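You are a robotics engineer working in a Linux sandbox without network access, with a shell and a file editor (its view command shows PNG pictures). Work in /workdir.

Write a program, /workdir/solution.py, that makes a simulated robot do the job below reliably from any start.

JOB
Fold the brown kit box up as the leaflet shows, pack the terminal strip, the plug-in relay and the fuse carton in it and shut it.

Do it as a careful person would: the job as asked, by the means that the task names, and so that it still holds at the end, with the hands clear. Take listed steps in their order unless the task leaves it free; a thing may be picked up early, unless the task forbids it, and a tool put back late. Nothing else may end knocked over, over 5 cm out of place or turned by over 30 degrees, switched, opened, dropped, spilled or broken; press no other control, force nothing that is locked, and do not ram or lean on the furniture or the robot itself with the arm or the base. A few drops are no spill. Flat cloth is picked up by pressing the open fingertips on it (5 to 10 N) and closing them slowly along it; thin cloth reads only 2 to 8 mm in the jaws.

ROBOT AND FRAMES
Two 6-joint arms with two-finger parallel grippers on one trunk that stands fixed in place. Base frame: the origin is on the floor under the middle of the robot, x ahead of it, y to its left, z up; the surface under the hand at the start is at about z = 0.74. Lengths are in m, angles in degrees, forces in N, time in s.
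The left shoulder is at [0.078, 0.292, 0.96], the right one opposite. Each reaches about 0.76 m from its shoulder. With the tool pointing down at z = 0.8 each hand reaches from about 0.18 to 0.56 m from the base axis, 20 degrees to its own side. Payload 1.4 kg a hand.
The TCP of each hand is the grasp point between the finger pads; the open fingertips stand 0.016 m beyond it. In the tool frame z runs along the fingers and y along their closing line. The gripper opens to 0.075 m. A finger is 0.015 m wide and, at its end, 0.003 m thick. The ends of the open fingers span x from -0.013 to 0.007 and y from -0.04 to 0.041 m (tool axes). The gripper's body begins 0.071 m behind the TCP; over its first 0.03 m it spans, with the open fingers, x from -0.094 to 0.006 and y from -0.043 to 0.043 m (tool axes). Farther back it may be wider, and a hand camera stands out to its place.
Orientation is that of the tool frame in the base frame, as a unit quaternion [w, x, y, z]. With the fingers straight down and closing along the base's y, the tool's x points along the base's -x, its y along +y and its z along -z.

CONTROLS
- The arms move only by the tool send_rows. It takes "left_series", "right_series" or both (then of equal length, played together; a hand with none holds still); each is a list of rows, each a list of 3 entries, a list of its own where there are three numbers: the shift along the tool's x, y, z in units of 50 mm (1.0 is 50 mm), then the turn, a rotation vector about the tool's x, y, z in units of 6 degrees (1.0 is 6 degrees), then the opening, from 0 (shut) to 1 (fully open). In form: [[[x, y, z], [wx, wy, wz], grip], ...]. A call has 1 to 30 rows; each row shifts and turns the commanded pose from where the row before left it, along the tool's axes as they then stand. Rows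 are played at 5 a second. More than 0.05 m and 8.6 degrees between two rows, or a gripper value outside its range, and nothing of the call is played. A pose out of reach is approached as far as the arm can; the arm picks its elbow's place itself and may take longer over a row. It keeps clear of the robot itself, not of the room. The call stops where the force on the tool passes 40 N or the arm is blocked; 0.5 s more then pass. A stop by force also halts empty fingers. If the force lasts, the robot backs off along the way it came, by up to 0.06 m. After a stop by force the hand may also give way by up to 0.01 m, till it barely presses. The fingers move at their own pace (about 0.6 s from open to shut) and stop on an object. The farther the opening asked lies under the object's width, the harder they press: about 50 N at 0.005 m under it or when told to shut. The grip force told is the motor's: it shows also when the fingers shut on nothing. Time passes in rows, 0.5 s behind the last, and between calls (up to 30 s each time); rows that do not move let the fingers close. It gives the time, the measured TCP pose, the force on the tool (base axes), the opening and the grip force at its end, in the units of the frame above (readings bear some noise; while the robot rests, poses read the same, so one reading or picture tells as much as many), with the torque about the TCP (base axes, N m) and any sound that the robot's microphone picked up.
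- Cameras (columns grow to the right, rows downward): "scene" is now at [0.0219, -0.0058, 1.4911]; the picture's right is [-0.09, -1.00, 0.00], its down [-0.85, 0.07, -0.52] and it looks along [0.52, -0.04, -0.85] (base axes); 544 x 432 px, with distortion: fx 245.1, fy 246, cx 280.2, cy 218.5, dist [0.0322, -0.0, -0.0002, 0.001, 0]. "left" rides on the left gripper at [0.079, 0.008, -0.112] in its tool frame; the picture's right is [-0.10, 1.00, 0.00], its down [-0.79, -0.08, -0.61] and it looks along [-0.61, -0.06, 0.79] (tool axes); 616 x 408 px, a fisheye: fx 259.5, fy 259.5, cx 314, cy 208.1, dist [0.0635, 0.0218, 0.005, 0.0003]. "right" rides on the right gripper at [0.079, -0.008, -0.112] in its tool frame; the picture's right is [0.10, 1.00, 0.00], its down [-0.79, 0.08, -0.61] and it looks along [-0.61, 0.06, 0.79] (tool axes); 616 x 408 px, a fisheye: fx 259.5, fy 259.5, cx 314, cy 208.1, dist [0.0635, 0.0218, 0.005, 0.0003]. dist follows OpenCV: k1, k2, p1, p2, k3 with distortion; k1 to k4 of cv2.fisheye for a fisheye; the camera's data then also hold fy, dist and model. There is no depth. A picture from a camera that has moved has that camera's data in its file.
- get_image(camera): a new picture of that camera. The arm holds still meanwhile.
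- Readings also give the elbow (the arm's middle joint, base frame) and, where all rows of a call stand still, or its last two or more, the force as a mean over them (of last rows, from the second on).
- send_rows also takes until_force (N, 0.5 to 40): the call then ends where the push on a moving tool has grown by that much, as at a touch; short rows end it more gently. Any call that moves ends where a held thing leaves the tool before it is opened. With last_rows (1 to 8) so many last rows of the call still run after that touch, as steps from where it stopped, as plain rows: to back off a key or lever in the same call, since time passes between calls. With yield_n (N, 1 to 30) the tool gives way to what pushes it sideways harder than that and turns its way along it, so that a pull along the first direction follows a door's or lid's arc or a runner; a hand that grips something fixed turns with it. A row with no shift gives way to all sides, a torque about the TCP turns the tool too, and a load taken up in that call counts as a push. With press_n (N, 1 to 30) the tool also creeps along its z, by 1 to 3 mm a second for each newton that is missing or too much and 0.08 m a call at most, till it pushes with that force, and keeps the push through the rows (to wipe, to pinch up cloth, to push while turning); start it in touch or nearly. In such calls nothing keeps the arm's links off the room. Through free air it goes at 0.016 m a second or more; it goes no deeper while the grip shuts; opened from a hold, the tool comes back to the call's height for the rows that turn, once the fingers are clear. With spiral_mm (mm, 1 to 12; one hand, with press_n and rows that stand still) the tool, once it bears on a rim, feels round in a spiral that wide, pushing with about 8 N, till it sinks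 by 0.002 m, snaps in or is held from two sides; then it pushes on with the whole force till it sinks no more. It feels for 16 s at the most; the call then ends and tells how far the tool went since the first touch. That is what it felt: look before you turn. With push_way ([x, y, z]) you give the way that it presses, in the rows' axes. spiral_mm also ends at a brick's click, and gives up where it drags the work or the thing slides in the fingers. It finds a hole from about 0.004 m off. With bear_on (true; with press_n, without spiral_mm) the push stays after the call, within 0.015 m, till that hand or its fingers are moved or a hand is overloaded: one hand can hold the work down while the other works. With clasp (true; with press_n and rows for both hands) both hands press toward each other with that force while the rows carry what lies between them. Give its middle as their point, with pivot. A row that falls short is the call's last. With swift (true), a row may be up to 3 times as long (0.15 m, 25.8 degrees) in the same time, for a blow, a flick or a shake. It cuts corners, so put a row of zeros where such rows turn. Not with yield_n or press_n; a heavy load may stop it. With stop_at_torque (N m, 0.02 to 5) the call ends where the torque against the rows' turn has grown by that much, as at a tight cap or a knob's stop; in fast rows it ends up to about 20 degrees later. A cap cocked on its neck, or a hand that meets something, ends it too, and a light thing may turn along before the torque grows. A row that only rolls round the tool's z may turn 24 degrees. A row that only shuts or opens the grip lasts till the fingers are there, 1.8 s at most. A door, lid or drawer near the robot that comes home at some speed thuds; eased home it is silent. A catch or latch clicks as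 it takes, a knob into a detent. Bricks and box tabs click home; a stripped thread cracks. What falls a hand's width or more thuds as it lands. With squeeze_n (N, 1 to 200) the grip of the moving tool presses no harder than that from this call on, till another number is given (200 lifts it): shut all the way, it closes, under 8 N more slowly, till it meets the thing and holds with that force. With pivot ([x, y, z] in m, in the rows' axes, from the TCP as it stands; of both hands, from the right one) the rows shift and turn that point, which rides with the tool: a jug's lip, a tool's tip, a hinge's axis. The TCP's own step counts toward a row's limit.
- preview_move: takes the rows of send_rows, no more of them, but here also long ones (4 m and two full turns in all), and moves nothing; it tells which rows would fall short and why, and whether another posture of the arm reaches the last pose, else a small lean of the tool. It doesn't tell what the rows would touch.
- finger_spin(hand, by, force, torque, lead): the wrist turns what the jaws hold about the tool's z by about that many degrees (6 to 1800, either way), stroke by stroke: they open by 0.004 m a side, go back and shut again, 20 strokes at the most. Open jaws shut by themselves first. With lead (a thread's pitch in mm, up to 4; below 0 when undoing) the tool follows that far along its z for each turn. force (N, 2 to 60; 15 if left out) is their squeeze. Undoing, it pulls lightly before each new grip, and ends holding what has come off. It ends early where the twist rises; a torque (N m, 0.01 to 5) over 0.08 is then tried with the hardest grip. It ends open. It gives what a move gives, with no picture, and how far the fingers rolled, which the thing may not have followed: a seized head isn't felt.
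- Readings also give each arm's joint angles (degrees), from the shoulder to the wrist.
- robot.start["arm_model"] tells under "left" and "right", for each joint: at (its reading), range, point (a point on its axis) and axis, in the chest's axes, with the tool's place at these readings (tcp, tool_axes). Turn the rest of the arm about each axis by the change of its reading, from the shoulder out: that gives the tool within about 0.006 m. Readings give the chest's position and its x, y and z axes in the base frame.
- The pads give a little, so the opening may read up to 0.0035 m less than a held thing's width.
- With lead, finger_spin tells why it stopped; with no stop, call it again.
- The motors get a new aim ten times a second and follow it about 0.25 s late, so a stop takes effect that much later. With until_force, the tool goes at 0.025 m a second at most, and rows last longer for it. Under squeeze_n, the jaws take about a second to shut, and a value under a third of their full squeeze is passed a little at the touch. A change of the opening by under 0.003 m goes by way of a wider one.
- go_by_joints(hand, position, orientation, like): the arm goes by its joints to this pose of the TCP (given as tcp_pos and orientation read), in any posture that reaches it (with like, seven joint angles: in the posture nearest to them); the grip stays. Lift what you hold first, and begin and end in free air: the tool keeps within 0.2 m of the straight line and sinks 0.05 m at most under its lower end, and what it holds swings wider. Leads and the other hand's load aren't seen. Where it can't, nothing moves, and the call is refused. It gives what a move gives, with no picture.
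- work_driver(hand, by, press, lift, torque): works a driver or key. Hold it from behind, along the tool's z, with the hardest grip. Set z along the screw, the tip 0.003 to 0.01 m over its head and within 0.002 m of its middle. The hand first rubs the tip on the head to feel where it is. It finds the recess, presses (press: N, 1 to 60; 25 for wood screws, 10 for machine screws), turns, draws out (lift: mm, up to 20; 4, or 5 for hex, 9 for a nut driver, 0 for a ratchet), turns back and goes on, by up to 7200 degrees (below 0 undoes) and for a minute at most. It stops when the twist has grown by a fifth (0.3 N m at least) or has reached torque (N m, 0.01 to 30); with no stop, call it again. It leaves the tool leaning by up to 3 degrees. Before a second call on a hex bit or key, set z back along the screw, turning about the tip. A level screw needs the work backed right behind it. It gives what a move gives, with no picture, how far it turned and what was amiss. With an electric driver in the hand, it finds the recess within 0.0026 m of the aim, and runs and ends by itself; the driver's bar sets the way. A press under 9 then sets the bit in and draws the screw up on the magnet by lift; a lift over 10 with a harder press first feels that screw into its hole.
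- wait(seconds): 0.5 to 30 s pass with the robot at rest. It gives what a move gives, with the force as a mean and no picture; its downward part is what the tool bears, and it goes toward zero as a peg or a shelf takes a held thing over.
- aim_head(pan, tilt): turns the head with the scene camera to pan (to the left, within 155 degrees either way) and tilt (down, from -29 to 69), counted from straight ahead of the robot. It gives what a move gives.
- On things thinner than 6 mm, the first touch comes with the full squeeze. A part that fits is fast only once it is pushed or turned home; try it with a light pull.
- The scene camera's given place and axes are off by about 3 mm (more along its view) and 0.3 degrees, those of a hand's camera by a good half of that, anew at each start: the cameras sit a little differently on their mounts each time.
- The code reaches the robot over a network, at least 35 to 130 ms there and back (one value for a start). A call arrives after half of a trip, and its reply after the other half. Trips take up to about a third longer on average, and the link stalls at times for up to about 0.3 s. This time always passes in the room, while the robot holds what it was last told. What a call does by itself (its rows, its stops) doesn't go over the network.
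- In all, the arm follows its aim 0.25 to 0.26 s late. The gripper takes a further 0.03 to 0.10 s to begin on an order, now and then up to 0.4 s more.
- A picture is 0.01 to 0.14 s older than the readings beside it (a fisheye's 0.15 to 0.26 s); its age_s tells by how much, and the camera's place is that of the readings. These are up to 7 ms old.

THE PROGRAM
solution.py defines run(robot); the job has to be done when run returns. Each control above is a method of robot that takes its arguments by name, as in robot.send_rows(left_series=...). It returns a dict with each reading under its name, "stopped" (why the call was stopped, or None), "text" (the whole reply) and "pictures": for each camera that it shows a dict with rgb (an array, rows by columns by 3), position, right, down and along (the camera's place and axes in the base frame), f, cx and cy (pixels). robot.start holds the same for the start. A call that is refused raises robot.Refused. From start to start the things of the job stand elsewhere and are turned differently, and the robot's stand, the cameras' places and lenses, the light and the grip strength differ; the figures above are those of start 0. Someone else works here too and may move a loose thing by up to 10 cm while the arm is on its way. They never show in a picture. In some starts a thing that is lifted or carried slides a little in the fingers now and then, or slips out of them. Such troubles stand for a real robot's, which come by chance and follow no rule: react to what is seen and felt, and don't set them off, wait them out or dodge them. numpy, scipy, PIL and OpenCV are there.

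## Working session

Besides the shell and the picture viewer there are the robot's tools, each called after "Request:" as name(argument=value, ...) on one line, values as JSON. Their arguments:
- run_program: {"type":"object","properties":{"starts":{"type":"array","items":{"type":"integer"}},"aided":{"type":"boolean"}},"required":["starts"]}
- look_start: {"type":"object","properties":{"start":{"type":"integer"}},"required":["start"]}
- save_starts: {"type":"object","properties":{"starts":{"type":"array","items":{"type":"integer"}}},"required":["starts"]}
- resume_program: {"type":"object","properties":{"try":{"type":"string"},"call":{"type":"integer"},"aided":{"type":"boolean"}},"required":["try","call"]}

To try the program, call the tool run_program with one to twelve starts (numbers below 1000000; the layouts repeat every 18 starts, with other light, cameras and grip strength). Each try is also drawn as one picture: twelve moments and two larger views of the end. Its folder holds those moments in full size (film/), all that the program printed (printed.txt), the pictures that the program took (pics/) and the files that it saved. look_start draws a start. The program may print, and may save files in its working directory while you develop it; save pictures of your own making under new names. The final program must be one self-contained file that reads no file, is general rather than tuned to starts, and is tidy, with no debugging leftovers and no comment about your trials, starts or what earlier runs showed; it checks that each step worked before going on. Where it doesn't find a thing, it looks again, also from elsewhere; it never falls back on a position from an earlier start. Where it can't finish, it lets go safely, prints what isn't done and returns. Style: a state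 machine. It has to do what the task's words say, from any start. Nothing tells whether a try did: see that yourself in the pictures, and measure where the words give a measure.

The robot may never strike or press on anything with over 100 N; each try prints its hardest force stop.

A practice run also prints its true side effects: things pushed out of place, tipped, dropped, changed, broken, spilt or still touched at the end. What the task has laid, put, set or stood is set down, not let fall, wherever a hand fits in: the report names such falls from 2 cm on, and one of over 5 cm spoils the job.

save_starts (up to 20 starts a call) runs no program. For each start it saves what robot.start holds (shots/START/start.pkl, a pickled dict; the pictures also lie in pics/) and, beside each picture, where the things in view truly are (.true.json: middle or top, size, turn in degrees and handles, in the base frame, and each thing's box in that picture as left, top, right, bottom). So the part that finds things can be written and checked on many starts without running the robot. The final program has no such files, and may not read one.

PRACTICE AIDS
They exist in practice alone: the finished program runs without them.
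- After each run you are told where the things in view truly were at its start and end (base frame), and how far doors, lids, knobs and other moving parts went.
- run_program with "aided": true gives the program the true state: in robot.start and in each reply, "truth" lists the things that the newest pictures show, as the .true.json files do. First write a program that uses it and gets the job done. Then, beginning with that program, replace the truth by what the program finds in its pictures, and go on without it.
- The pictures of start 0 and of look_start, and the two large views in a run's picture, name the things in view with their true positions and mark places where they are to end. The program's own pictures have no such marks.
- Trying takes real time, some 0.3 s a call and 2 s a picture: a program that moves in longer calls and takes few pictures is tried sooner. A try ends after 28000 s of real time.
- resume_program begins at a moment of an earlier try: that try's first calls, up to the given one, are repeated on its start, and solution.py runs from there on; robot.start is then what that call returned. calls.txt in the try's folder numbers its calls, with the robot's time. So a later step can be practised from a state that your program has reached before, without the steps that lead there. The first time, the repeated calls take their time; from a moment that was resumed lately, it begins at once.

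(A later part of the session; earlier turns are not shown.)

Request:
run_program(starts=[36,37,38,40,41,43,45,46,48,50,52,53], aided=true)

```text
start 36: the program ran to its end; ended at 1750 s after 950 calls; force stops 0; side effects: none; picture: runs/071_start36/film.png
truly, at the start (base frame, m): brown kit box middle [0.431, 0.054, 0.741], turned -157.0 degrees; terminal strip middle [0.385, 0.279, 0.75], turned -168.0 degrees; brown kit box inside top [0.432, 0.052, 0.743], turned -157.0 degrees; plug-in relay middle [0.653, 0.136, 0.75], turned -153.0 degrees; fuse carton middle [0.504, -0.406, 0.75], turned -38.0 degrees; brown kit box right back ear middle [0.365, -0.088, 0.741], turned to 0.0 degrees (shut 90.0, open 0.0); brown kit box right lid wing middle [0.415, -0.18, 0.741], turned to 0.0 degrees (shut 90.0, open 0.0); brown kit box right front ear middle [0.283, 0.108, 0.741], turned to -0.0 degrees (shut 90.0, open 0.0); brown kit box right side middle [0.325, 0.009, 0.741], turned to 0.0 degrees (shut 90.0, open 0.0); brown kit box wall top middle [0.38, 0.177, 0.741], turned to -0.0 degrees (shut 90.0, open 0.0); brown kit box inner wall middle [0.37, 0.202, 0.741], turned to 0.0 degrees (shut 90.0, open 0.0); brown kit box front wall middle [0.391, 0.151, 0.741], turned to -0.0 degrees (shut 90.0, open 0.0); brown kit box back wall middle [0.472, -0.044, 0.741], turned to -0.0 degrees (shut 90.0, open 0.0); brown kit box lid middle [0.511, -0.137, 0.741], turned to 0.0 degrees (shut 90.0, open 0.0); brown kit box left front ear middle [0.497, 0.197, 0.741], turned to -0.0 degrees (shut 90.0, open 0.0); brown kit box lid flap middle [0.548, -0.225, 0.741], turned to 0.0 degrees (shut 90.0, open 0.0)
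truly, at the end (base frame, m): brown kit box middle [0.41, 0.061, 0.741], turned 180.0 degrees; brown kit box inside top [0.41, 0.059, 0.743], turned 180.0 degrees; brown kit box wall top middle [0.41, 0.139, 0.79], turned to 82.5 degrees (shut 90.0, open 0.0); brown kit box front wall middle [0.41, 0.142, 0.766], turned to 89.5 degrees (shut 90.0, open 0.0); brown kit box inner wall middle [0.41, 0.135, 0.767], turned to 96.6 degrees (shut 90.0, open 0.0); brown kit box lid flap middle [0.41, 0.131, 0.765], turned to 85.3 degrees (shut 90.0, open 0.0); brown kit box right side middle [0.318, 0.061, 0.766], turned to 89.6 degrees (shut 90.0, open 0.0); brown kit box right lid wing middle [0.324, 0.057, 0.768], turned to 94.3 degrees (shut 90.0, open 0.0); brown kit box lid middle [0.41, 0.054, 0.787], turned to 94.4 degrees (shut 90.0, open 0.0); brown kit box right back ear middle [0.344, -0.017, 0.766], turned to 89.5 degrees (shut 90.0, open 0.0); brown kit box back wall middle [0.409, -0.022, 0.766], turned to 87.5 degrees (shut 90.0, open 0.0)
truly, parts that move: brown kit box right back ear turns from 90 (shut) to 0 (open) degrees: 0 at the start, -27.9 to 158.7 on the way, 89.5 at the end; brown kit box right lid wing turns from 90 (shut) to 0 (open) degrees: 0 at the start, 0 to 158.6 on the way, 94.3 at the end; brown kit box right front ear turns from 90 (shut) to 0 (open) degrees: -0 at the start, -27.9 to 145.8 on the way, 89.6 at the end; brown kit box right side turns from 90 (shut) to 0 (open) degrees: 0 at the start, 0 to 146.5 on the way, 89.6 at the end; brown kit box wall top turns from 90 (shut) to 0 (open) degrees: -0 at the start, -0 to 90.8 on the way, 82.5 at the end; brown kit box inner wall turns from 90 (shut) to 0 (open) degrees: 0 at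 the start, 0 to 109 on the way, 96.6 at the end; brown kit box front wall turns from 90 (shut) to 0 (open) degrees: -0 at the start, -0.1 to 90.6 on the way, 89.5 at the end; brown kit box back wall turns from 90 (shut) to 0 (open) degrees: -0 at the start, -1.3 to 90.7 on the way, 87.5 at the end
#950 The box is folded, packed and shut.

start 37: the program ran to its end; ended at 2724 s after 1260 calls; force stops 2, the hardest at 40 N; side effects: none; picture: runs/071_start37/film.png
truly, at the start (base frame, m): brown kit box middle [0.376, 0.073, 0.741], turned -179.0 degrees; terminal strip middle [0.473, 0.29, 0.75], turned 171.0 degrees; brown kit box inside top [0.376, 0.071, 0.743], turned -179.0 degrees; plug-in relay middle [0.428, 0.355, 0.75], turned -50.0 degrees; fuse carton middle [0.4, -0.413, 0.75], turned -79.0 degrees; brown kit box right back ear middle [0.263, -0.035, 0.741], turned to 0.0 degrees (shut 90.0, open 0.0); brown kit box right lid wing middle [0.275, -0.139, 0.741], turned to 0.0 degrees (shut 90.0, open 0.0); brown kit box inner wall middle [0.372, 0.233, 0.741], turned to 0.0 degrees (shut 90.0, open 0.0); brown kit box wall top middle [0.373, 0.206, 0.741], turned to -0.0 degrees (shut 90.0, open 0.0); brown kit box front wall middle [0.373, 0.178, 0.741], turned to -0.0 degrees (shut 90.0, open 0.0); brown kit box back wall middle [0.378, -0.033, 0.741], turned to -0.0 degrees (shut 90.0, open 0.0); brown kit box right front ear middle [0.258, 0.178, 0.741], turned to -0.0 degrees (shut 90.0, open 0.0); brown kit box lid middle [0.38, -0.134, 0.741], turned to 0.0 degrees (shut 90.0, open 0.0); brown kit box right side middle [0.26, 0.07, 0.741], turned to 0.0 degrees (shut 90.0, open 0.0); brown kit box lid flap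 middle [0.382, -0.23, 0.741], turned to 0.0 degrees (shut 90.0, open 0.0); brown kit box left front ear middle [0.489, 0.183, 0.741], turned to -0.0 degrees (shut 90.0, open 0.0)
truly, at the end (base frame, m): brown kit box middle [0.408, 0.074, 0.741], turned -180.0 degrees; terminal strip middle [0.327, 0.353, 0.75], turned -167.0 degrees; brown kit box inside top [0.408, 0.072, 0.743], turned -180.0 degrees; plug-in relay middle [0.428, 0.355, 0.75], turned -50.0 degrees; fuse carton middle [0.399, -0.456, 0.75], turned -25.0 degrees; brown kit box lid flap middle [0.41, -0.185, 0.851], turned to 49.5 degrees (shut 90.0, open 0.0); brown kit box right lid wing middle [0.324, -0.112, 0.805], turned to 95.3 degrees (shut 90.0, open 0.0); brown kit box wall top middle [0.407, 0.152, 0.79], turned to 83.4 degrees (shut 90.0, open 0.0); brown kit box front wall middle [0.407, 0.155, 0.766], turned to 89.4 degrees (shut 90.0, open 0.0); brown kit box inner wall middle [0.407, 0.148, 0.767], turned to 95.7 degrees (shut 90.0, open 0.0); brown kit box lid middle [0.409, -0.119, 0.788], turned to 29.7 degrees (shut 90.0, open 0.0); brown kit box left front ear middle [0.47, 0.152, 0.766], turned to 89.6 degrees (shut 90.0, open 0.0); brown kit box right side middle [0.316, 0.073, 0.766], turned to 89.3 degrees (shut 90.0, open 0.0); brown kit box left lid wing middle [0.496, -0.111, 0.805], turned to 90.6 degrees (shut 90.0, open 0.0); brown kit box left side middle [0.5, 0.074, 0.766], turned to 88.9 degrees (shut 90.0, open 0.0)
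truly, parts that move: brown kit box right back ear turns from 90 (shut) to 0 (open) degrees: 0 at the start, -52.5 to 158.5 on the way, 93.5 at the end; brown kit box right lid wing turns from 90 (shut) to 0 (open) degrees: 0 at the start, 0 to 159.9 on the way, 95.3 at the end; brown kit box inner wall turns from 90 (shut) to 0 (open) degrees: 0 at the start, -0.4 to 108.5 on the way, 95.7 at the end; brown kit box wall top turns from 90 (shut) to 0 (open) degrees: -0 at the start, -0.1 to 97.7 on the way, 83.4 at the end; brown kit box front wall turns from 90 (shut) to 0 (open) degrees: -0 at the start, -0.2 to 90.6 on the way, 89.4 at the end; brown kit box back wall turns from 90 (shut) to 0 (open) degrees: -0 at the start, -0.8 to 4.9 on the way, 4.4 at the end; brown kit box right front ear turns from 90 (shut) to 0 (open) degrees: -0 at the start, -52.5 to 145.9 on the way, 89.6 at the end; brown kit box lid turns from 90 (shut) to 0 (open) degrees: 0 at the start, -0.5 to 66.8 on the way, 29.7 at the end
#221 Setback while raising the sides: stopped in row 3 (left hand): the force on the tool passed its limit at 40 N (the readings are from after the stop); the commanded pose is now the measured one
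#698 Setback while creasing the wings and the flap: stopped in row 3 (right hand): the force on the tool passed its limit at 40 N (the readings are from after the stop); the commanded pose is now the measured one
#940 Setback while raising the back wall: the back wall does not come up
#1060 Setback while raising the back wall: the back wall does not come up
#1196 Setback while raising the back wall: the back wall does not come up
#1252 Setback while raising the back wall: the time is up
#1260 Not done: raising the back wall; packing the parts; shutting the lid

start 38: the program ran to its end; ended at 1860 s after 985 calls; force stops 1, the hardest at 40 N; side effects: none; picture: runs/071_start38/film.png
truly, at the start (base frame, m): brown kit box middle [0.471, 0.077, 0.741], turned -179.0 degrees; terminal strip middle [0.463, 0.348, 0.75], turned 107.0 degrees; brown kit box inside top [0.471, 0.075, 0.743], turned -179.0 degrees; plug-in relay middle [0.613, 0.302, 0.75], turned -148.0 degrees; fuse carton middle [0.542, -0.301, 0.75], turned 33.0 degrees; brown kit box right front ear middle [0.355, 0.183, 0.741], turned to -0.0 degrees (shut 90.0, open 0.0); brown kit box right back ear middle [0.357, -0.03, 0.741], turned to 0.0 degrees (shut 90.0, open 0.0); brown kit box right lid wing middle [0.368, -0.134, 0.741], turned to 0.0 degrees (shut 90.0, open 0.0); brown kit box inner wall middle [0.469, 0.237, 0.741], turned to 0.0 degrees (shut 90.0, open 0.0); brown kit box wall top middle [0.47, 0.21, 0.741], turned to -0.0 degrees (shut 90.0, open 0.0); brown kit box front wall middle [0.47, 0.183, 0.741], turned to -0.0 degrees (shut 90.0, open 0.0); brown kit box right side middle [0.356, 0.076, 0.741], turned to 0.0 degrees (shut 90.0,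 open 0.0); brown kit box back wall middle [0.473, -0.029, 0.741], turned to -0.0 degrees (shut 90.0, open 0.0); brown kit box lid middle [0.474, -0.129, 0.741], turned to 0.0 degrees (shut 90.0, open 0.0); brown kit box lid flap middle [0.475, -0.225, 0.741], turned to 0.0 degrees (shut 90.0, open 0.0); brown kit box left front ear middle [0.586, 0.186, 0.741], turned to -0.0 degrees (shut 90.0, open 0.0)
truly, at the end (base frame, m): brown kit box middle [0.415, 0.06, 0.741], turned 178.0 degrees; brown kit box inside top [0.414, 0.058, 0.743], turned 178.0 degrees; brown kit box wall top middle [0.418, 0.138, 0.79], turned to 82.5 degrees (shut 90.0, open 0.0); brown kit box front wall middle [0.418, 0.141, 0.766], turned to 89.5 degrees (shut 90.0, open 0.0); brown kit box inner wall middle [0.418, 0.134, 0.767], turned to 96.6 degrees (shut 90.0, open 0.0); brown kit box lid flap middle [0.417, 0.13, 0.765], turned to 85.3 degrees (shut 90.0, open 0.0); brown kit box right side middle [0.323, 0.063, 0.766], turned to 89.6 degrees (shut 90.0, open 0.0); brown kit box right lid wing middle [0.33, 0.058, 0.768], turned to 96.4 degrees (shut 90.0, open 0.0); brown kit box lid middle [0.414, 0.053, 0.787], turned to 94.4 degrees (shut 90.0, open 0.0); brown kit box right back ear middle [0.347, -0.016, 0.766], turned to 89.5 degrees (shut 90.0, open 0.0)
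truly, parts that move: brown kit box right front ear turns from 90 (shut) to 0 (open) degrees: -0 at the start, -27.9 to 145.8 on the way, 89.6 at the end; brown kit box right back ear turns from 90 (shut) to 0 (open) degrees: 0 at the start, -27.9 to 157.8 on the way, 89.5 at the end; brown kit box right lid wing turns from 90 (shut) to 0 (open) degrees: 0 at the start, 0 to 161.7 on the way, 96.4 at the end; brown kit box inner wall turns from 90 (shut) to 0 (open) degrees: 0 at the start, -0.1 to 103.3 on the way, 96.6 at the end; brown kit box wall top turns from 90 (shut) to 0 (open) degrees: -0 at the start, -0 to 98.4 on the way, 82.5 at the end; brown kit box front wall turns from 90 (shut) to 0 (open) degrees: -0 at the start, -0.2 to 90.6 on the way, 89.5 at the end; brown kit box right side turns from 90 (shut) to 0 (open) degrees: 0 at the start, 0 to 146.5 on the way, 89.6 at the end; brown kit box back wall turns from 90 (shut) to 0 (open) degrees: -0 at the start, -1.1 to 90.6 on the way, 87.5 at the end
#221 Setback while raising the sides: stopped in row 3 (left hand): the force on the tool passed its limit at 40 N (the readings are from after the stop); the commanded pose is now the measured one
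#985 The box is folded, packed and shut.

start 40: the program ran to its end; ended at 1660 s after 894 calls; force stops 0; side effects: none; picture: runs/071_start40/film.png
truly, at the start (base frame, m): brown kit box middle [0.35, 0.092, 0.741], turned -26.0 degrees; terminal strip middle [0.462, 0.495, 0.75], turned 166.0 degrees; brown kit box inside top [0.351, 0.093, 0.743], turned -26.0 degrees; plug-in relay middle [0.303, 0.435, 0.75], turned 138.0 degrees; fuse carton middle [0.379, -0.28, 0.75], turned 147.0 degrees; brown kit box left back ear middle [0.293, 0.237, 0.741], turned to 0.0 degrees (shut 90.0, open 0.0); brown kit box left lid wing middle [0.349, 0.326, 0.741], turned to 0.0 degrees (shut 90.0, open 0.0); brown kit box left side middle [0.247, 0.143, 0.741], turned to 0.0 degrees (shut 90.0, open 0.0); brown kit box back wall middle [0.397, 0.186, 0.741], turned to -0.0 degrees (shut 90.0, open 0.0); brown kit box lid middle [0.442, 0.277, 0.741], turned to 0.0 degrees (shut 90.0, open 0.0); brown kit box lid flap middle [0.484, 0.363, 0.741], turned to 0.0 degrees (shut 90.0, open 0.0); brown kit box left front ear middle [0.199, 0.047, 0.741], turned to -0.0 degrees (shut 90.0, open 0.0); brown kit box inner wall middle [0.279, -0.052, 0.741], turned to 0.0 degrees (shut 90.0, open 0.0); brown kit box right lid wing middle [0.538, 0.233, 0.741], turned to 0.0 degrees (shut 90.0, open 0.0); brown kit box right front ear middle [0.406, -0.056, 0.741], turned to -0.0 degrees (shut 90.0, open 0.0); brown kit box right back ear middle [0.5, 0.135, 0.741], turned to 0.0 degrees (shut 90.0, open 0.0)
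truly, at the end (base frame, m): brown kit box middle [0.416, -0.053, 0.741], turned 0.0 degrees; terminal strip middle [0.406, -0.043, 0.753], turned 90.0 degrees; brown kit box inside top [0.416, -0.051, 0.743], turned 0.0 degrees; plug-in relay middle [0.365, -0.043, 0.753], turned 89.0 degrees; fuse carton middle [0.459, -0.051, 0.753], turned -89.0 degrees; brown kit box left front ear middle [0.353, -0.131, 0.766], turned to 89.6 degrees (shut 90.0, open 0.0); brown kit box wall top middle [0.415, -0.131, 0.79], turned to 83.0 degrees (shut 90.0, open 0.0); brown kit box front wall middle [0.415, -0.134, 0.766], turned to 89.4 degrees (shut 90.0, open 0.0); brown kit box inner wall middle [0.415, -0.127, 0.767], turned to 96.1 degrees (shut 90.0, open 0.0); brown kit box lid flap middle [0.415, -0.123, 0.772], turned to 87.6 degrees (shut 90.0, open 0.0); brown kit box left side middle [0.324, -0.052, 0.766], turned to 89.6 degrees (shut 90.0, open 0.0); brown kit box left lid wing middle [0.33, -0.048, 0.772], turned to 94.2 degrees (shut 90.0, open 0.0); brown kit box lid middle [0.416, -0.045, 0.79], turned to 91.9 degrees (shut 90.0, open 0.0); brown kit box left back ear middle [0.351, 0.026, 0.766], turned to 89.4 degrees (shut 90.0, open 0.0)
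truly, parts that move: brown kit box left back ear turns from 90 (shut) to 0 (open) degrees: 0 at the start, -41 to 158.8 on the way, 89.4 at the end; brown kit box left lid wing turns from 90 (shut) to 0 (open) degrees: 0 at the start, 0 to 158.1 on the way, 94.2 at the end; brown kit box left side turns from 90 (shut) to 0 (open) degrees: 0 at the start, 0 to 149.7 on the way, 89.6 at the end; brown kit box back wall turns from 90 (shut) to 0 (open) degrees: -0 at the start, -1.3 to 90.7 on the way, 87.3 at the end; brown kit box lid turns from 90 (shut) to 0 (open) degrees: 0 at the start, -0.4 to 91.9 on the way, 91.9 at the end; brown kit box lid flap turns from 90 (shut) to 0 (open) degrees: 0 at the start, 0 to 103 on the way, 87.6 at the end; brown kit box left front ear turns from 90 (shut) to 0 (open) degrees: -0 at the start, -41 to 145.7 on the way, 89.6 at the end; brown kit box inner wall turns from 90 (shut) to 0 (open) degrees: 0 at the start, 0 to 104.6 on the way, 96.1 at the end
#894 The box is folded, packed and shut.

start 41: the program ran to its end; ended at 1884 s after 948 calls; force stops 0; side effects: none; picture: runs/071_start41/film.png
truly, at the start (base frame, m): brown kit box middle [0.315, 0.063, 0.741], turned 149.0 degrees; terminal strip middle [0.55, 0.037, 0.75], turned 86.0 degrees; brown kit box inside top [0.314, 0.062, 0.743], turned 149.0 degrees; plug-in relay middle [0.506, 0.215, 0.75], turned 51.0 degrees; fuse carton middle [0.416, -0.265, 0.75], turned 171.0 degrees; brown kit box front wall middle [0.37, 0.154, 0.741], turned to -0.0 degrees (shut 90.0, open 0.0); brown kit box wall top middle [0.384, 0.177, 0.741], turned to -0.0 degrees (shut 90.0, open 0.0); brown kit box inner wall middle [0.397,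 0.2, 0.741], turned to 0.0 degrees (shut 90.0, open 0.0); brown kit box right front ear middle [0.271, 0.215, 0.741], turned to -0.0 degrees (shut 90.0, open 0.0); brown kit box left front ear middle [0.469, 0.096, 0.741], turned to -0.0 degrees (shut 90.0, open 0.0); brown kit box right side middle [0.216, 0.123, 0.741], turned to 0.0 degrees (shut 90.0, open 0.0); brown kit box left side middle [0.414, 0.004, 0.741], turned to 0.0 degrees (shut 90.0, open 0.0); brown kit box lid middle [0.209, -0.114, 0.741], turned to 0.0 degrees (shut 90.0, open 0.0); brown kit box back wall middle [0.261, -0.028, 0.741], turned to -0.0 degrees (shut 90.0, open 0.0); brown kit box left lid wing middle [0.298, -0.171, 0.741], turned to 0.0 degrees (shut 90.0, open 0.0); brown kit box left back ear middle [0.36, -0.086, 0.741], turned to 0.0 degrees (shut 90.0, open 0.0)
truly, at the end (base frame, m): brown kit box middle [0.413, 0.045, 0.741], turned 178.0 degrees; brown kit box inside top [0.413, 0.043, 0.743], turned 178.0 degrees; brown kit box wall top middle [0.416, 0.123, 0.79], turned to 81.9 degrees (shut 90.0, open 0.0); brown kit box front wall middle [0.416, 0.127, 0.766], turned to 89.5 degrees (shut 90.0, open 0.0); brown kit box inner wall middle [0.415, 0.12, 0.767], turned to 97.2 degrees (shut 90.0, open 0.0); brown kit box lid flap middle [0.415, 0.115, 0.765], turned to 85.6 degrees (shut 90.0, open 0.0); brown kit box right side middle [0.321, 0.048, 0.766], turned to 89.6 degrees (shut 90.0, open 0.0); brown kit box right lid wing middle [0.327, 0.043, 0.768], turned to 94.8 degrees (shut 90.0, open 0.0); brown kit box lid middle [0.413, 0.038, 0.787], turned to 94.1 degrees (shut 90.0, open 0.0); brown kit box right back ear middle [0.346, -0.03, 0.766], turned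 to 91.9 degrees (shut 90.0, open 0.0)
truly, parts that move: brown kit box front wall turns from 90 (shut) to 0 (open) degrees: -0 at the start, -0.2 to 90.7 on the way, 89.5 at the end; brown kit box wall top turns from 90 (shut) to 0 (open) degrees: -0 at the start, -0 to 98.4 on the way, 81.9 at the end; brown kit box inner wall turns from 90 (shut) to 0 (open) degrees: 0 at the start, -0.1 to 107.4 on the way, 97.2 at the end; brown kit box right front ear turns from 90 (shut) to 0 (open) degrees: -0 at the start, -18.1 to 146.2 on the way, 89.6 at the end; brown kit box left front ear turns from 90 (shut) to 0 (open) degrees: -0 at the start, -24.2 to 143.8 on the way, 89.6 at the end; brown kit box right side turns from 90 (shut) to 0 (open) degrees: 0 at the start, 0 to 142.5 on the way, 89.6 at the end; brown kit box left side turns from 90 (shut) to 0 (open) degrees: 0 at the start, 0 to 146.4 on the way, 89.6 at the end; brown kit box lid turns from 90 (shut) to 0 (open) degrees: 0 at the start, -2.9 to 94.1 on the way, 94.1 at the end
#128 Setback while raising the sides: the box is not where it was
#193 Setback while raising the sides: the box is not where it was
#713 Setback while raising the back wall: injected
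#948 The box is folded, packed and shut.

start 43: the program ran to its end; ended at 2734 s after 1185 calls; force stops 0; side effects: none; picture: runs/071_start43/film.png
truly, at the start (base frame, m): brown kit box middle [0.297, 0.098, 0.741], turned -180.0 degrees; terminal strip middle [0.465, 0.314, 0.75], turned 45.0 degrees; brown kit box inside top [0.297, 0.096, 0.743], turned -180.0 degrees; plug-in relay middle [0.253, 0.444, 0.75], turned -47.0 degrees; fuse carton middle [0.461, -0.225, 0.75], turned -154.0 degrees; brown kit box back wall middle [0.297, -0.008, 0.741], turned to -0.0 degrees (shut 90.0, open 0.0); brown kit box right back ear middle [0.182, -0.008, 0.741], turned to 0.0 degrees (shut 90.0, open 0.0); brown kit box lid middle [0.298, -0.109, 0.741], turned to 0.0 degrees (shut 90.0, open 0.0); brown kit box right side middle [0.181, 0.097, 0.741], turned to 0.0 degrees (shut 90.0, open 0.0); brown kit box right lid wing middle [0.192, -0.112, 0.741], turned to 0.0 degrees (shut 90.0, open 0.0); brown kit box left back ear middle [0.413, -0.007, 0.741], turned to 0.0 degrees (shut 90.0, open 0.0); brown kit box inner wall middle [0.296, 0.258, 0.741], turned to 0.0 degrees (shut 90.0, open 0.0); brown kit box wall top middle [0.296, 0.231, 0.741], turned to -0.0 degrees (shut 90.0, open 0.0); brown kit box left side middle [0.413, 0.098, 0.741], turned to 0.0 degrees (shut 90.0, open 0.0); brown kit box left lid wing middle [0.403, -0.111, 0.741], turned to 0.0 degrees (shut 90.0, open 0.0); brown kit box front wall middle [0.296, 0.203, 0.741], turned to -0.0 degrees (shut 90.0, open 0.0)
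truly, at the end (base frame, m): brown kit box middle [0.389, 0.05, 0.741], turned -178.0 degrees; terminal strip middle [0.393, 0.354, 0.75], turned 9.0 degrees; brown kit box inside top [0.389, 0.049, 0.743], turned -178.0 degrees; plug-in relay middle [0.253, 0.444, 0.75], turned -47.0 degrees; fuse carton middle [0.385, -0.464, 0.75], turned 156.0 degrees; brown kit box lid flap middle [0.4, -0.218, 0.833], turned to 54.2 degrees (shut 90.0, open 0.0); brown kit box right lid wing middle [0.311, -0.145, 0.797], turned to 94.5 degrees (shut 90.0, open 0.0); brown kit box wall top middle [0.386, 0.129, 0.79], turned to 80.8 degrees (shut 90.0, open 0.0); brown kit box lid middle [0.397, -0.147, 0.779], turned to 23.3 degrees (shut 90.0, open 0.0); brown kit box front wall middle [0.385, 0.132, 0.766], turned to 89.5 degrees (shut 90.0, open 0.0); brown kit box inner wall middle [0.386, 0.125, 0.767], turned to 98.2 degrees (shut 90.0, open 0.0); brown kit box left lid wing middle [0.483, -0.138, 0.797], turned to 91.3 degrees (shut 90.0, open 0.0); brown kit box right side middle [0.297, 0.047, 0.766], turned to 88.8 degrees (shut 90.0, open 0.0); brown kit box right back ear middle [0.327, -0.029, 0.766], turned to 93.0 degrees (shut 90.0, open 0.0); brown kit box back wall middle [0.393, -0.055, 0.743], turned to 3.7 degrees (shut 90.0, open 0.0)
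truly, parts that move: brown kit box back wall turns from 90 (shut) to 0 (open) degrees: -0 at the start, -0.6 to 4.2 on the way, 3.7 at the end; brown kit box right back ear turns from 90 (shut) to 0 (open) degrees: 0 at the start, -17.3 to 157.9 on the way, 93 at the end; brown kit box lid turns from 90 (shut) to 0 (open) degrees: 0 at the start, -1.5 to 58.4 on the way, 23.3 at the end; brown kit box right side turns from 90 (shut) to 0 (open) degrees: 0 at the start, 0 to 142.2 on the way, 88.8 at the end; brown kit box right lid wing turns from 90 (shut) to 0 (open) degrees: 0 at the start, 0 to 158.9 on the way, 94.5 at the end; brown kit box left back ear turns from 90 (shut) to 0 (open) degrees: 0 at the start, -27 to 155 on the way, 91.2 at the end; brown kit box inner wall turns from 90 (shut) to 0 (open) degrees: 0 at the start, -0.1 to 107.2 on the way, 98.2 at the end; brown kit box wall top turns from 90 (shut) to 0 (open) degrees: -0 at the start, -0 to 97.9 on the way, 80.8 at the end
#736 Setback while raising the back wall: the back wall does not come up
#849 Setback while raising the back wall: the back wall does not come up
#962 Setback while raising the back wall: the back wall does not come up
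#1080 Setback while raising the back wall: the back wall does not come up
#1178 Setback while raising the back wall: the time is up
#1185 Not done: raising the back wall; packing the parts; shutting the lid

start 45: the program ran to its end; ended at 1866 s after 1096 calls; force stops 0; side effects: fuse carton was let fall 4 cm into its place; picture: runs/071_start45/film.png
truly, at the start (base frame, m): brown kit box middle [0.349, -0.072, 0.741], turned -150.0 degrees; terminal strip middle [0.581, 0.129, 0.75], turned 85.0 degrees; brown kit box inside top [0.349, -0.074, 0.743], turned -150.0 degrees; plug-in relay middle [0.464, 0.182, 0.75], turned 6.0 degrees; fuse carton middle [0.357, -0.458, 0.75], turned 92.0 degrees; brown kit box right back ear middle [0.3, -0.221, 0.741], turned to 0.0 degrees (shut 90.0, open 0.0); brown kit box right lid wing middle [0.361, -0.306, 0.741], turned to 0.0 degrees (shut 90.0, open 0.0); brown kit box back wall middle [0.401, -0.164, 0.741], turned to -0.0 degrees (shut 90.0, open 0.0); brown kit box right side middle [0.248, -0.13, 0.741], turned to 0.0 degrees (shut 90.0, open 0.0); brown kit box lid middle [0.451, -0.251, 0.741], turned to 0.0 degrees (shut 90.0, open 0.0); brown kit box lid flap middle [0.498, -0.335, 0.741], turned to 0.0 degrees (shut 90.0, open 0.0); brown kit box left back ear middle [0.501, -0.106, 0.741], turned to 0.0 degrees (shut 90.0, open 0.0); brown kit box right front ear middle [0.195, -0.036, 0.741], turned to -0.0 degrees (shut 90.0, open 0.0); brown kit box left lid wing middle [0.544, -0.202, 0.741], turned to 0.0 degrees (shut 90.0, open 0.0); brown kit box front wall middle [0.296, 0.02, 0.741], turned to -0.0 degrees (shut 90.0, open 0.0); brown kit box left side middle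 [0.449, -0.015, 0.741], turned to 0.0 degrees (shut 90.0, open 0.0)
truly, at the end (base frame, m): brown kit box middle [0.439, 0.067, 0.741], turned 160.0 degrees; terminal strip middle [0.482, 0.052, 0.753], turned 71.0 degrees; brown kit box inside top [0.438, 0.066, 0.743], turned 160.0 degrees; plug-in relay middle [0.443, 0.057, 0.753], turned -108.0 degrees; fuse carton middle [0.405, 0.049, 0.764], turned -76.0 degrees; brown kit box lid flap middle [0.36, -0.147, 0.896], turned to 52.5 degrees (shut 90.0, open 0.0); brown kit box lid middle [0.378, -0.096, 0.825], turned to 3.1 degrees (shut 90.0, open 0.0); brown kit box right lid wing middle [0.302, -0.057, 0.84], turned to 96.4 degrees (shut 90.0, open 0.0); brown kit box right side middle [0.353, 0.099, 0.766], turned to 89.6 degrees (shut 90.0, open 0.0); brown kit box wall top middle [0.466, 0.141, 0.79], turned to 81.3 degrees (shut 90.0, open 0.0); brown kit box front wall middle [0.467, 0.144, 0.766], turned to 89.5 degrees (shut 90.0, open 0.0); brown kit box inner wall middle [0.465, 0.137, 0.767], turned to 97.7 degrees (shut 90.0, open 0.0); brown kit box left lid wing middle [0.463, -0.116, 0.84], turned to 92.1 degrees (shut 90.0, open 0.0); brown kit box left front ear middle [0.525, 0.119, 0.766], turned to 89.6 degrees (shut 90.0, open 0.0); brown kit box right back ear middle [0.351, 0.016, 0.766], turned to 89.5 degrees (shut 90.0, open 0.0)
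truly, parts that move: brown kit box right back ear turns from 90 (shut) to 0 (open) degrees: 0 at the start, -24.4 to 158.1 on the way, 89.5 at the end; brown kit box right lid wing turns from 90 (shut) to 0 (open) degrees: 0 at the start, 0 to 161 on the way, 96.4 at the end; brown kit box back wall turns from 90 (shut) to 0 (open) degrees: -0 at the start, -1.1 to 43.1 on the way, 40 at the end; brown kit box right side turns from 90 (shut) to 0 (open) degrees: 0 at the start, 0 to 144.8 on the way, 89.6 at the end; brown kit box lid turns from 90 (shut) to 0 (open) degrees: 0 at the start, -0.5 to 15.8 on the way, 3.1 at the end; brown kit box lid flap turns from 90 (shut) to 0 (open) degrees: 0 at the start, 0 to 94.2 on the way, 52.5 at the end; brown kit box left back ear turns from 90 (shut) to 0 (open) degrees: 0 at the start, -27.8 to 151.2 on the way, 90 at the end; brown kit box right front ear turns from 90 (shut) to 0 (open) degrees: -0 at the start, -24.4 to 145.3 on the way, 89.6 at the end
#848 Setback while packing the parts: stopped in row 25 (right hand): the held thing left the tool; the commanded pose is now the measured one
#889 Setback while packing the parts: the box is not where it was
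#936 Setback while packing the parts: the fuse carton is nowhere to be seen
#975 Setback while packing the parts: the fuse carton is nowhere to be seen
#1014 Setback while packing the parts: the fuse carton is nowhere to be seen
#1053 Setback while packing the parts: the fuse carton is nowhere to be seen
#1092 Setback while packing the parts: the fuse carton is nowhere to be seen
#1096 Not done: packing the parts; shutting the lid

start 46: the program ran to its end; ended at 1948 s after 987 calls; force stops 4, the hardest at 40 N; side effects: none; picture: runs/071_start46/film.png
truly, at the start (base frame, m): brown kit box middle [0.315, 0.099, 0.741], turned 170.0 degrees; terminal strip middle [0.416, 0.386, 0.75], turned 76.0 degrees; brown kit box inside top [0.315, 0.097, 0.743], turned 170.0 degrees; plug-in relay middle [0.238, 0.372, 0.75], turned 78.0 degrees; fuse carton middle [0.456, -0.353, 0.75], turned -102.0 degrees; brown kit box lid middle [0.279, -0.104, 0.741], turned to 0.0 degrees (shut 90.0, open 0.0); brown kit box back wall middle [0.296, -0.005, 0.741], turned to -0.0 degrees (shut 90.0, open 0.0); brown kit box right lid wing middle [0.174, -0.088, 0.741], turned to 0.0 degrees (shut 90.0, open 0.0); brown kit box right back ear middle [0.183, 0.016, 0.741], turned to 0.0 degrees (shut 90.0, open 0.0); brown kit box left lid wing middle [0.382, -0.126, 0.741], turned to 0.0 degrees (shut 90.0, open 0.0); brown kit box right front ear middle [0.22, 0.225, 0.741], turned to -0.0 degrees (shut 90.0, open 0.0); brown kit box left back ear middle [0.41, -0.025, 0.741], turned to 0.0 degrees (shut 90.0, open 0.0); brown kit box inner wall middle [0.343, 0.257, 0.741], turned to 0.0 degrees (shut 90.0, open 0.0); brown kit box wall top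 middle [0.338, 0.23, 0.741], turned to -0.0 degrees (shut 90.0, open 0.0); brown kit box lid flap middle [0.262, -0.198, 0.741], turned to 0.0 degrees (shut 90.0, open 0.0); brown kit box front wall middle [0.334, 0.203, 0.741], turned to -0.0 degrees (shut 90.0, open 0.0)
truly, at the end (base frame, m): brown kit box middle [0.414, 0.073, 0.741], turned 180.0 degrees; brown kit box inside top [0.414, 0.071, 0.743], turned 180.0 degrees; brown kit box wall top middle [0.414, 0.152, 0.79], turned to 84.6 degrees (shut 90.0, open 0.0); brown kit box front wall middle [0.414, 0.155, 0.766], turned to 89.4 degrees (shut 90.0, open 0.0); brown kit box inner wall middle [0.414, 0.148, 0.767], turned to 94.8 degrees (shut 90.0, open 0.0); brown kit box lid flap middle [0.414, 0.143, 0.77], turned to 86.7 degrees (shut 90.0, open 0.0); brown kit box right side middle [0.322, 0.074, 0.766], turned to 89.2 degrees (shut 90.0, open 0.0); brown kit box right lid wing middle [0.328, 0.07, 0.771], turned to 94.5 degrees (shut 90.0, open 0.0); brown kit box lid middle [0.414, 0.066, 0.789], turned to 92.6 degrees (shut 90.0, open 0.0); brown kit box right back ear middle [0.349, -0.005, 0.766], turned to 89.6 degrees (shut 90.0, open 0.0)
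truly, parts that move: brown kit box lid turns from 90 (shut) to 0 (open) degrees: 0 at the start, -0.2 to 92.6 on the way, 92.6 at the end; brown kit box back wall turns from 90 (shut) to 0 (open) degrees: -0 at the start, -0.6 to 90.7 on the way, 87.4 at the end; brown kit box right lid wing turns from 90 (shut) to 0 (open) degrees: 0 at the start, 0 to 159.1 on the way, 94.5 at the end; brown kit box right back ear turns from 90 (shut) to 0 (open) degrees: 0 at the start, -28.1 to 158.3 on the way, 89.6 at the end; brown kit box left lid wing turns from 90 (shut) to 0 (open) degrees: 0 at the start, 0 to 151.7 on the way, 90.3 at the end; brown kit box right front ear turns from 90 (shut) to 0 (open) degrees: -0 at the start, -28.1 to 146 on the way, 89.6 at the end; brown kit box left back ear turns from 90 (shut) to 0 (open) degrees: 0 at the start, -25.4 to 156.7 on the way, 89.6 at the end; brown kit box inner wall turns from 90 (shut) to 0 (open) degrees: 0 at the start, 0 to 109.2 on the way, 94.8 at the end
#202 Setback while raising the sides: stopped in row 3 (left hand): the force on the tool passed its limit at 40 N (the readings are from after the stop); the commanded pose is now the measured one
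#572 Setback while creasing the wings and the flap: stopped in row 3 (right hand): the force on the tool passed its limit at 40 N (the readings are from after the stop); the commanded pose is now the measured one
#617 Setback while creasing the wings and the flap: stopped in row 4 (right hand): the force on the tool passed its limit at 40 N (the readings are from after the stop); the commanded pose is now the measured one
#728 Setback while creasing the wings and the flap: stopped in row 2 (right hand): the force on the tool passed its limit at 40 N (the readings are from after the stop); the commanded pose is now the measured one
#987 The box is folded, packed and shut.

start 48: the program ran to its end; ended at 504 s after 315 calls; force stops 0; side effects: none; picture: runs/071_start48/film.png
truly, at the start (base frame, m): brown kit box middle [0.313, -0.006, 0.741], turned 157.0 degrees; terminal strip middle [0.44, 0.286, 0.75], turned -85.0 degrees; brown kit box inside top [0.312, -0.007, 0.743], turned 157.0 degrees; plug-in relay middle [0.554, 0.158, 0.75], turned 175.0 degrees; fuse carton middle [0.408, -0.381, 0.75], turned -53.0 degrees; brown kit box front wall middle [0.354, 0.092, 0.741], turned to -0.0 degrees (shut 90.0, open 0.0); brown kit box wall top middle [0.365, 0.117, 0.741], turned to -0.0 degrees (shut 90.0, open 0.0); brown kit box inner wall middle [0.376, 0.142, 0.741], turned to 0.0 degrees (shut 90.0, open 0.0); brown kit box right front ear middle [0.249, 0.138, 0.741], turned to -0.0 degrees (shut 90.0, open 0.0); brown kit box right side middle [0.207, 0.04, 0.741], turned to 0.0 degrees (shut 90.0, open 0.0); brown kit box left front ear middle [0.461, 0.048, 0.741], turned to -0.0 degrees (shut 90.0, open 0.0); brown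 kit box back wall middle [0.272, -0.103, 0.741], turned to -0.0 degrees (shut 90.0, open 0.0); brown kit box left back ear middle [0.378, -0.148, 0.741], turned to 0.0 degrees (shut 90.0, open 0.0); brown kit box lid middle [0.233, -0.195, 0.741], turned to 0.0 degrees (shut 90.0, open 0.0); brown kit box left lid wing middle [0.328, -0.24, 0.741], turned to 0.0 degrees (shut 90.0, open 0.0); brown kit box left side middle [0.42, -0.051, 0.741], turned to 0.0 degrees (shut 90.0, open 0.0)
truly, at the end (base frame, m): brown kit box middle [0.341, 0.055, 0.741], turned 158.0 degrees; terminal strip middle [0.409, 0.361, 0.75], turned 9.0 degrees; brown kit box inside top [0.341, 0.054, 0.743], turned 158.0 degrees; plug-in relay middle [0.362, 0.459, 0.75], turned -152.0 degrees; fuse carton middle [0.41, -0.447, 0.75], turned -24.0 degrees; brown kit box lid flap middle [0.227, -0.225, 0.742], turned to 0.0 degrees (shut 90.0, open 0.0); brown kit box right front ear middle [0.275, 0.198, 0.742], turned to 0.0 degrees (shut 90.0, open 0.0); brown kit box left lid wing middle [0.36, -0.179, 0.742], turned to 0.0 degrees (shut 90.0, open 0.0); brown kit box inner wall middle [0.402, 0.203, 0.742], turned to -0.0 degrees (shut 90.0, open 0.0); brown kit box wall top middle [0.392, 0.178, 0.742], turned to -0.0 degrees (shut 90.0, open 0.0); brown kit box lid middle [0.263, -0.136, 0.741], turned to -0.0 degrees (shut 90.0, open 0.0); brown kit box front wall middle [0.381, 0.153, 0.742], turned to 0.0 degrees (shut 90.0, open 0.0); brown kit box right side middle [0.234, 0.099, 0.742], turned to 0.1 degrees (shut 90.0, open 0.0); brown kit box right lid wing middle [0.165, -0.099, 0.742], turned to 0.0 degrees (shut 90.0, open 0.0); brown kit box left back ear middle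 [0.408, -0.086, 0.742], turned to 0.0 degrees (shut 90.0, open 0.0); brown kit box back wall middle [0.301, -0.043, 0.741], turned to -0.0 degrees (shut 90.0, open 0.0)
truly, parts that move: brown kit box front wall turns from 90 (shut) to 0 (open) degrees: -0 at the start, -0 to -0 on the way, 0 at the end; brown kit box wall top turns from 90 (shut) to 0 (open) degrees: -0 at the start, -0 to -0 on the way, -0 at the end; brown kit box inner wall turns from 90 (shut) to 0 (open) degrees: 0 at the start, 0 to 0 on the way, -0 at the end; brown kit box right front ear turns from 90 (shut) to 0 (open) degrees: -0 at the start, -0 to -0 on the way, 0 at the end; brown kit box right side turns from 90 (shut) to 0 (open) degrees: 0 at the start, 0 to 0.1 on the way, 0.1 at the end; brown kit box left front ear turns from 90 (shut) to 0 (open) degrees: -0 at the start, -0 to -0 on the way, 0 at the end; brown kit box back wall turns from 90 (shut) to 0 (open) degrees: -0 at the start, -0 to 0.1 on the way, -0 at the end; brown kit box left back ear turns from 90 (shut) to 0 (open) degrees: 0 at the start, 0 to 0 on the way, 0 at the end
#132 Setback while raising the sides: the box is not where it was
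#162 Setback while raising the sides: the box is not where it was
#191 Setback while raising the sides: the box is not where it was
#221 Setback while raising the sides: the box is not where it was
#250 Setback while raising the sides: the box is not where it was
#278 Setback while raising the sides: the box is not where it was
#307 Setback while raising the sides: the box is not where it was
#315 Not done: raising the sides; folding the ears in; raising and locking the front wall; creasing the wings and the flap; raising the back wall; packing the parts; shutting the lid

start 50: the program ran to its end; ended at 2083 s after 1139 calls; force stops 1, the hardest at 40 N; side effects: none; picture: runs/071_start50/film.png
truly, at the start (base frame, m): brown kit box middle [0.471, -0.021, 0.741], turned 178.0 degrees; terminal strip middle [0.563, 0.293, 0.75], turned 98.0 degrees; brown kit box inside top [0.471, -0.023, 0.743], turned 178.0 degrees; plug-in relay middle [0.332, 0.194, 0.75], turned -84.0 degrees; fuse carton middle [0.509, -0.415, 0.75], turned -130.0 degrees; brown kit box right back ear middle [0.353, -0.123, 0.741], turned to 0.0 degrees (shut 90.0, open 0.0); brown kit box right front ear middle [0.359, 0.09, 0.741], turned to -0.0 degrees (shut 90.0, open 0.0); brown kit box right side middle [0.356, -0.018, 0.741], turned to 0.0 degrees (shut 90.0, open 0.0); brown kit box right lid wing middle [0.36, -0.227, 0.741], turned to 0.0 degrees (shut 90.0, open 0.0); brown kit box inner wall middle [0.476, 0.139, 0.741], turned to 0.0 degrees (shut 90.0, open 0.0); brown kit box wall top middle [0.475, 0.112, 0.741], turned to -0.0 degrees (shut 90.0, open 0.0); brown kit box back wall middle [0.468, -0.127, 0.741], turned to -0.0 degrees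 (shut 90.0, open 0.0); brown kit box front wall middle [0.475, 0.085, 0.741], turned to -0.0 degrees (shut 90.0, open 0.0); brown kit box lid middle [0.465, -0.227, 0.741], turned to 0.0 degrees (shut 90.0, open 0.0); brown kit box lid flap middle [0.462, -0.323, 0.741], turned to 0.0 degrees (shut 90.0, open 0.0); brown kit box left front ear middle [0.59, 0.083, 0.741], turned to -0.0 degrees (shut 90.0, open 0.0)
truly, at the end (base frame, m): brown kit box middle [0.403, 0.104, 0.741], turned 173.0 degrees; brown kit box inside top [0.403, 0.102, 0.743], turned 173.0 degrees; brown kit box wall top middle [0.413, 0.182, 0.79], turned to 82.1 degrees (shut 90.0, open 0.0); brown kit box front wall middle [0.414, 0.185, 0.766], turned to 89.5 degrees (shut 90.0, open 0.0); brown kit box inner wall middle [0.413, 0.178, 0.767], turned to 96.9 degrees (shut 90.0, open 0.0); brown kit box right side middle [0.312, 0.116, 0.766], turned to 89.7 degrees (shut 90.0, open 0.0); brown kit box right lid wing middle [0.318, 0.11, 0.768], turned to 94.5 degrees (shut 90.0, open 0.0); brown kit box lid middle [0.402, 0.097, 0.786], turned to 94.9 degrees (shut 90.0, open 0.0); brown kit box right back ear middle [0.329, 0.034, 0.766], turned to 89.4 degrees (shut 90.0, open 0.0); brown kit box left side middle [0.494, 0.092, 0.766], turned to 89.7 degrees (shut 90.0, open 0.0); brown kit box back wall middle [0.392, 0.022, 0.766], turned to 87.5 degrees (shut 90.0, open 0.0)
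truly, parts that move: brown kit box right back ear turns from 90 (shut) to 0 (open) degrees: 0 at the start, -43.4 to 158.6 on the way, 89.4 at the end; brown kit box right front ear turns from 90 (shut) to 0 (open) degrees: -0 at the start, -43.4 to 145.7 on the way, 89.6 at the end; brown kit box right side turns from 90 (shut) to 0 (open) degrees: 0 at the start, 0 to 150.6 on the way, 89.7 at the end; brown kit box right lid wing turns from 90 (shut) to 0 (open) degrees: 0 at the start, 0 to 159.2 on the way, 94.5 at the end; brown kit box inner wall turns from 90 (shut) to 0 (open) degrees: 0 at the start, 0 to 102.1 on the way, 96.9 at the end; brown kit box wall top turns from 90 (shut) to 0 (open) degrees: -0 at the start, -0 to 98 on the way, 82.1 at the end; brown kit box back wall turns from 90 (shut) to 0 (open) degrees: -0 at the start, -1.1 to 90.7 on the way, 87.5 at the end; brown kit box front wall turns from 90 (shut) to 0 (open) degrees: -0 at the start, -0.1 to 90.6 on the way, 89.5 at the end
#248 Setback while raising the sides: stopped in row 4 (left hand): the force on the tool passed its limit at 40 N (the readings are from after the stop); the commanded pose is now the measured one
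#1013 Setback while shutting the lid: injected
#1061 Setback while shutting the lid: the box is not where it was
#1139 The box is folded, packed and shut.

start 52: the program ran to its end; ended at 1927 s after 1025 calls; force stops 0; side effects: none; picture: runs/071_start52/film.png
truly, at the start (base frame, m): brown kit box middle [0.354, 0.147, 0.741], turned -175.0 degrees; terminal strip middle [0.551, 0.376, 0.75], turned -83.0 degrees; brown kit box inside top [0.354, 0.145, 0.743], turned -175.0 degrees; plug-in relay middle [0.451, 0.382, 0.75], turned 2.0 degrees; fuse carton middle [0.486, -0.447, 0.75], turned 37.0 degrees; brown kit box right lid wing middle [0.266, -0.07, 0.741], turned to 0.0 degrees (shut 90.0, open 0.0); brown kit box right back ear middle [0.247, 0.033, 0.741], turned to 0.0 degrees (shut 90.0, open 0.0); brown kit box lid middle [0.371, -0.059, 0.741], turned to 0.0 degrees (shut 90.0, open 0.0); brown kit box back wall middle [0.363, 0.042, 0.741], turned to -0.0 degrees (shut 90.0, open 0.0); brown kit box lid flap middle [0.379, -0.154, 0.741], turned to 0.0 degrees (shut 90.0, open 0.0); brown kit box front wall middle [0.345, 0.252, 0.741], turned to -0.0 degrees (shut 90.0, open 0.0); brown kit box wall top middle [0.343, 0.28, 0.741], turned to -0.0 degrees (shut 90.0, open 0.0); brown kit box inner wall middle [0.341, 0.307, 0.741], turned to 0.0 degrees (shut 90.0, open 0.0); brown kit box right front ear middle [0.23, 0.245, 0.741], turned to -0.0 degrees (shut 90.0, open 0.0); brown kit box right side middle [0.239, 0.138, 0.741], turned to 0.0 degrees (shut 90.0, open 0.0); brown kit box left lid wing middle [0.476, -0.053, 0.741], turned to 0.0 degrees (shut 90.0, open 0.0)
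truly, at the end (base frame, m): brown kit box middle [0.43, 0.041, 0.741], turned 178.0 degrees; brown kit box inside top [0.43, 0.039, 0.743], turned 178.0 degrees; brown kit box wall top middle [0.434, 0.119, 0.79], turned to 80.6 degrees (shut 90.0, open 0.0); brown kit box front wall middle [0.434, 0.123, 0.766], turned to 89.5 degrees (shut 90.0, open 0.0); brown kit box inner wall middle [0.434, 0.116, 0.767], turned to 98.5 degrees (shut 90.0, open 0.0); brown kit box lid flap middle [0.433, 0.111, 0.768], turned to 86.4 degrees (shut 90.0, open 0.0); brown kit box right side middle [0.339, 0.045, 0.766], turned to 89.3 degrees (shut 90.0, open 0.0); brown kit box right lid wing middle [0.345, 0.041, 0.77], turned to 94.7 degrees (shut 90.0, open 0.0); brown kit box lid middle [0.43, 0.034, 0.788], turned to 93.3 degrees (shut 90.0, open 0.0); brown kit box right back ear middle [0.362, -0.034, 0.766], turned to 89.8 degrees (shut 90.0, open 0.0); brown kit box back wall middle [0.427, -0.042, 0.766], turned to 87.5 degrees (shut 90.0, open 0.0)
truly, parts that move: brown kit box right lid wing turns from 90 (shut) to 0 (open) degrees: 0 at the start, 0 to 158.9 on the way, 94.7 at the end; brown kit box right back ear turns from 90 (shut) to 0 (open) degrees: 0 at the start, -58.7 to 157.9 on the way, 89.8 at the end; brown kit box lid turns from 90 (shut) to 0 (open) degrees: 0 at the start, -0.2 to 93.3 on the way, 93.3 at the end; brown kit box back wall turns from 90 (shut) to 0 (open) degrees: -0 at the start, -0.5 to 90.6 on the way, 87.5 at the end; brown kit box lid flap turns from 90 (shut) to 0 (open) degrees: 0 at the start, 0 to 102.8 on the way, 86.4 at the end; brown kit box front wall turns from 90 (shut) to 0 (open) degrees: -0 at the start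, -0.1 to 90.6 on the way, 89.5 at the end; brown kit box wall top turns from 90 (shut) to 0 (open) degrees: -0 at the start, -0 to 98.4 on the way, 80.6 at the end; brown kit box inner wall turns from 90 (shut) to 0 (open) degrees: 0 at the start, -0.5 to 108.8 on the way, 98.5 at the end
#1025 The box is folded, packed and shut.

start 53: the program ran to its end; ended at 1944 s after 1042 calls; force stops 0; side effects: none; picture: runs/071_start53/film.png
truly, at the start (base frame, m): brown kit box middle [0.474, -0.143, 0.741], turned -25.0 degrees; terminal strip middle [0.617, 0.302, 0.75], turned -91.0 degrees; brown kit box inside top [0.475, -0.141, 0.743], turned -25.0 degrees; plug-in relay middle [0.534, 0.384, 0.75], turned -99.0 degrees; fuse carton middle [0.627, -0.397, 0.75], turned 137.0 degrees; brown kit box left front ear middle [0.324, -0.191, 0.741], turned to -0.0 degrees (shut 90.0, open 0.0); brown kit box left side middle [0.37, -0.093, 0.741], turned to 0.0 degrees (shut 90.0, open 0.0); brown kit box front wall middle [0.429, -0.238, 0.741], turned to -0.0 degrees (shut 90.0, open 0.0); brown kit box wall top middle [0.418, -0.263, 0.741], turned to -0.0 degrees (shut 90.0, open 0.0); brown kit box inner wall middle [0.406, -0.287, 0.741], turned to 0.0 degrees (shut 90.0, open 0.0); brown kit box left back ear middle [0.415, 0.002, 0.741], turned to 0.0 degrees (shut 90.0, open 0.0); brown kit box back wall middle [0.519, -0.047, 0.741], turned to -0.0 degrees (shut 90.0, open 0.0); brown kit box right front ear middle [0.533, -0.289, 0.741], turned to -0.0 degrees (shut 90.0, open 0.0); brown kit box right side middle [0.579, -0.192, 0.741], turned to 0.0 degrees (shut 90.0, open 0.0); brown kit box right back ear middle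 [0.624, -0.096, 0.741], turned to 0.0 degrees (shut 90.0, open 0.0); brown kit box left lid wing middle [0.468, 0.092, 0.741], turned to 0.0 degrees (shut 90.0, open 0.0)
truly, at the end (base frame, m): brown kit box middle [0.407, -0.033, 0.741], turned 0.0 degrees; terminal strip middle [0.399, -0.021, 0.753], turned 90.0 degrees; brown kit box inside top [0.407, -0.031, 0.743], turned 0.0 degrees; plug-in relay middle [0.358, -0.027, 0.753], turned 90.0 degrees; fuse carton middle [0.449, -0.034, 0.753], turned -90.0 degrees; brown kit box left front ear middle [0.344, -0.111, 0.766], turned to 89.6 degrees (shut 90.0, open 0.0); brown kit box wall top middle [0.407, -0.112, 0.79], turned to 80.9 degrees (shut 90.0, open 0.0); brown kit box front wall middle [0.407, -0.115, 0.766], turned to 89.5 degrees (shut 90.0, open 0.0); brown kit box inner wall middle [0.407, -0.108, 0.767], turned to 98.1 degrees (shut 90.0, open 0.0); brown kit box right front ear middle [0.469, -0.112, 0.766], turned to 89.6 degrees (shut 90.0, open 0.0); brown kit box left side middle [0.315, -0.033, 0.766], turned to 89.8 degrees (shut 90.0, open 0.0); brown kit box left lid wing middle [0.322, -0.028, 0.768], turned to 96.7 degrees (shut 90.0, open 0.0); brown kit box lid middle [0.407, -0.026, 0.786], turned to 94.6 degrees (shut 90.0, open 0.0); brown kit box left back ear middle [0.342, 0.044, 0.766], turned to 92.2 degrees (shut 90.0, open 0.0); brown kit box back wall middle [0.407, 0.049, 0.766], turned to 87.8 degrees (shut 90.0, open 0.0)
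truly, parts that move: brown kit box left front ear turns from 90 (shut) to 0 (open) degrees: -0 at the start, -36.1 to 146.2 on the way, 89.6 at the end; brown kit box left side turns from 90 (shut) to 0 (open) degrees: 0 at the start, 0 to 148.6 on the way, 89.8 at the end; brown kit box front wall turns from 90 (shut) to 0 (open) degrees: -0 at the start, -0.2 to 90.6 on the way, 89.5 at the end; brown kit box wall top turns from 90 (shut) to 0 (open) degrees: -0 at the start, -0 to 97.7 on the way, 80.9 at the end; brown kit box inner wall turns from 90 (shut) to 0 (open) degrees: 0 at the start, -0.3 to 109.8 on the way, 98.1 at the end; brown kit box left back ear turns from 90 (shut) to 0 (open) degrees: 0 at the start, -36.1 to 157.7 on the way, 92.2 at the end; brown kit box back wall turns from 90 (shut) to 0 (open) degrees: -0 at the start, -1.1 to 90.6 on the way, 87.8 at the end; brown kit box right front ear turns from 90 (shut) to 0 (open) degrees: -0 at the start, -27.8 to 145.4 on the way, 89.6 at the end
#139 Setback while raising the sides: a pose is out of reach
#1042 The box is folded, packed and shut.
```

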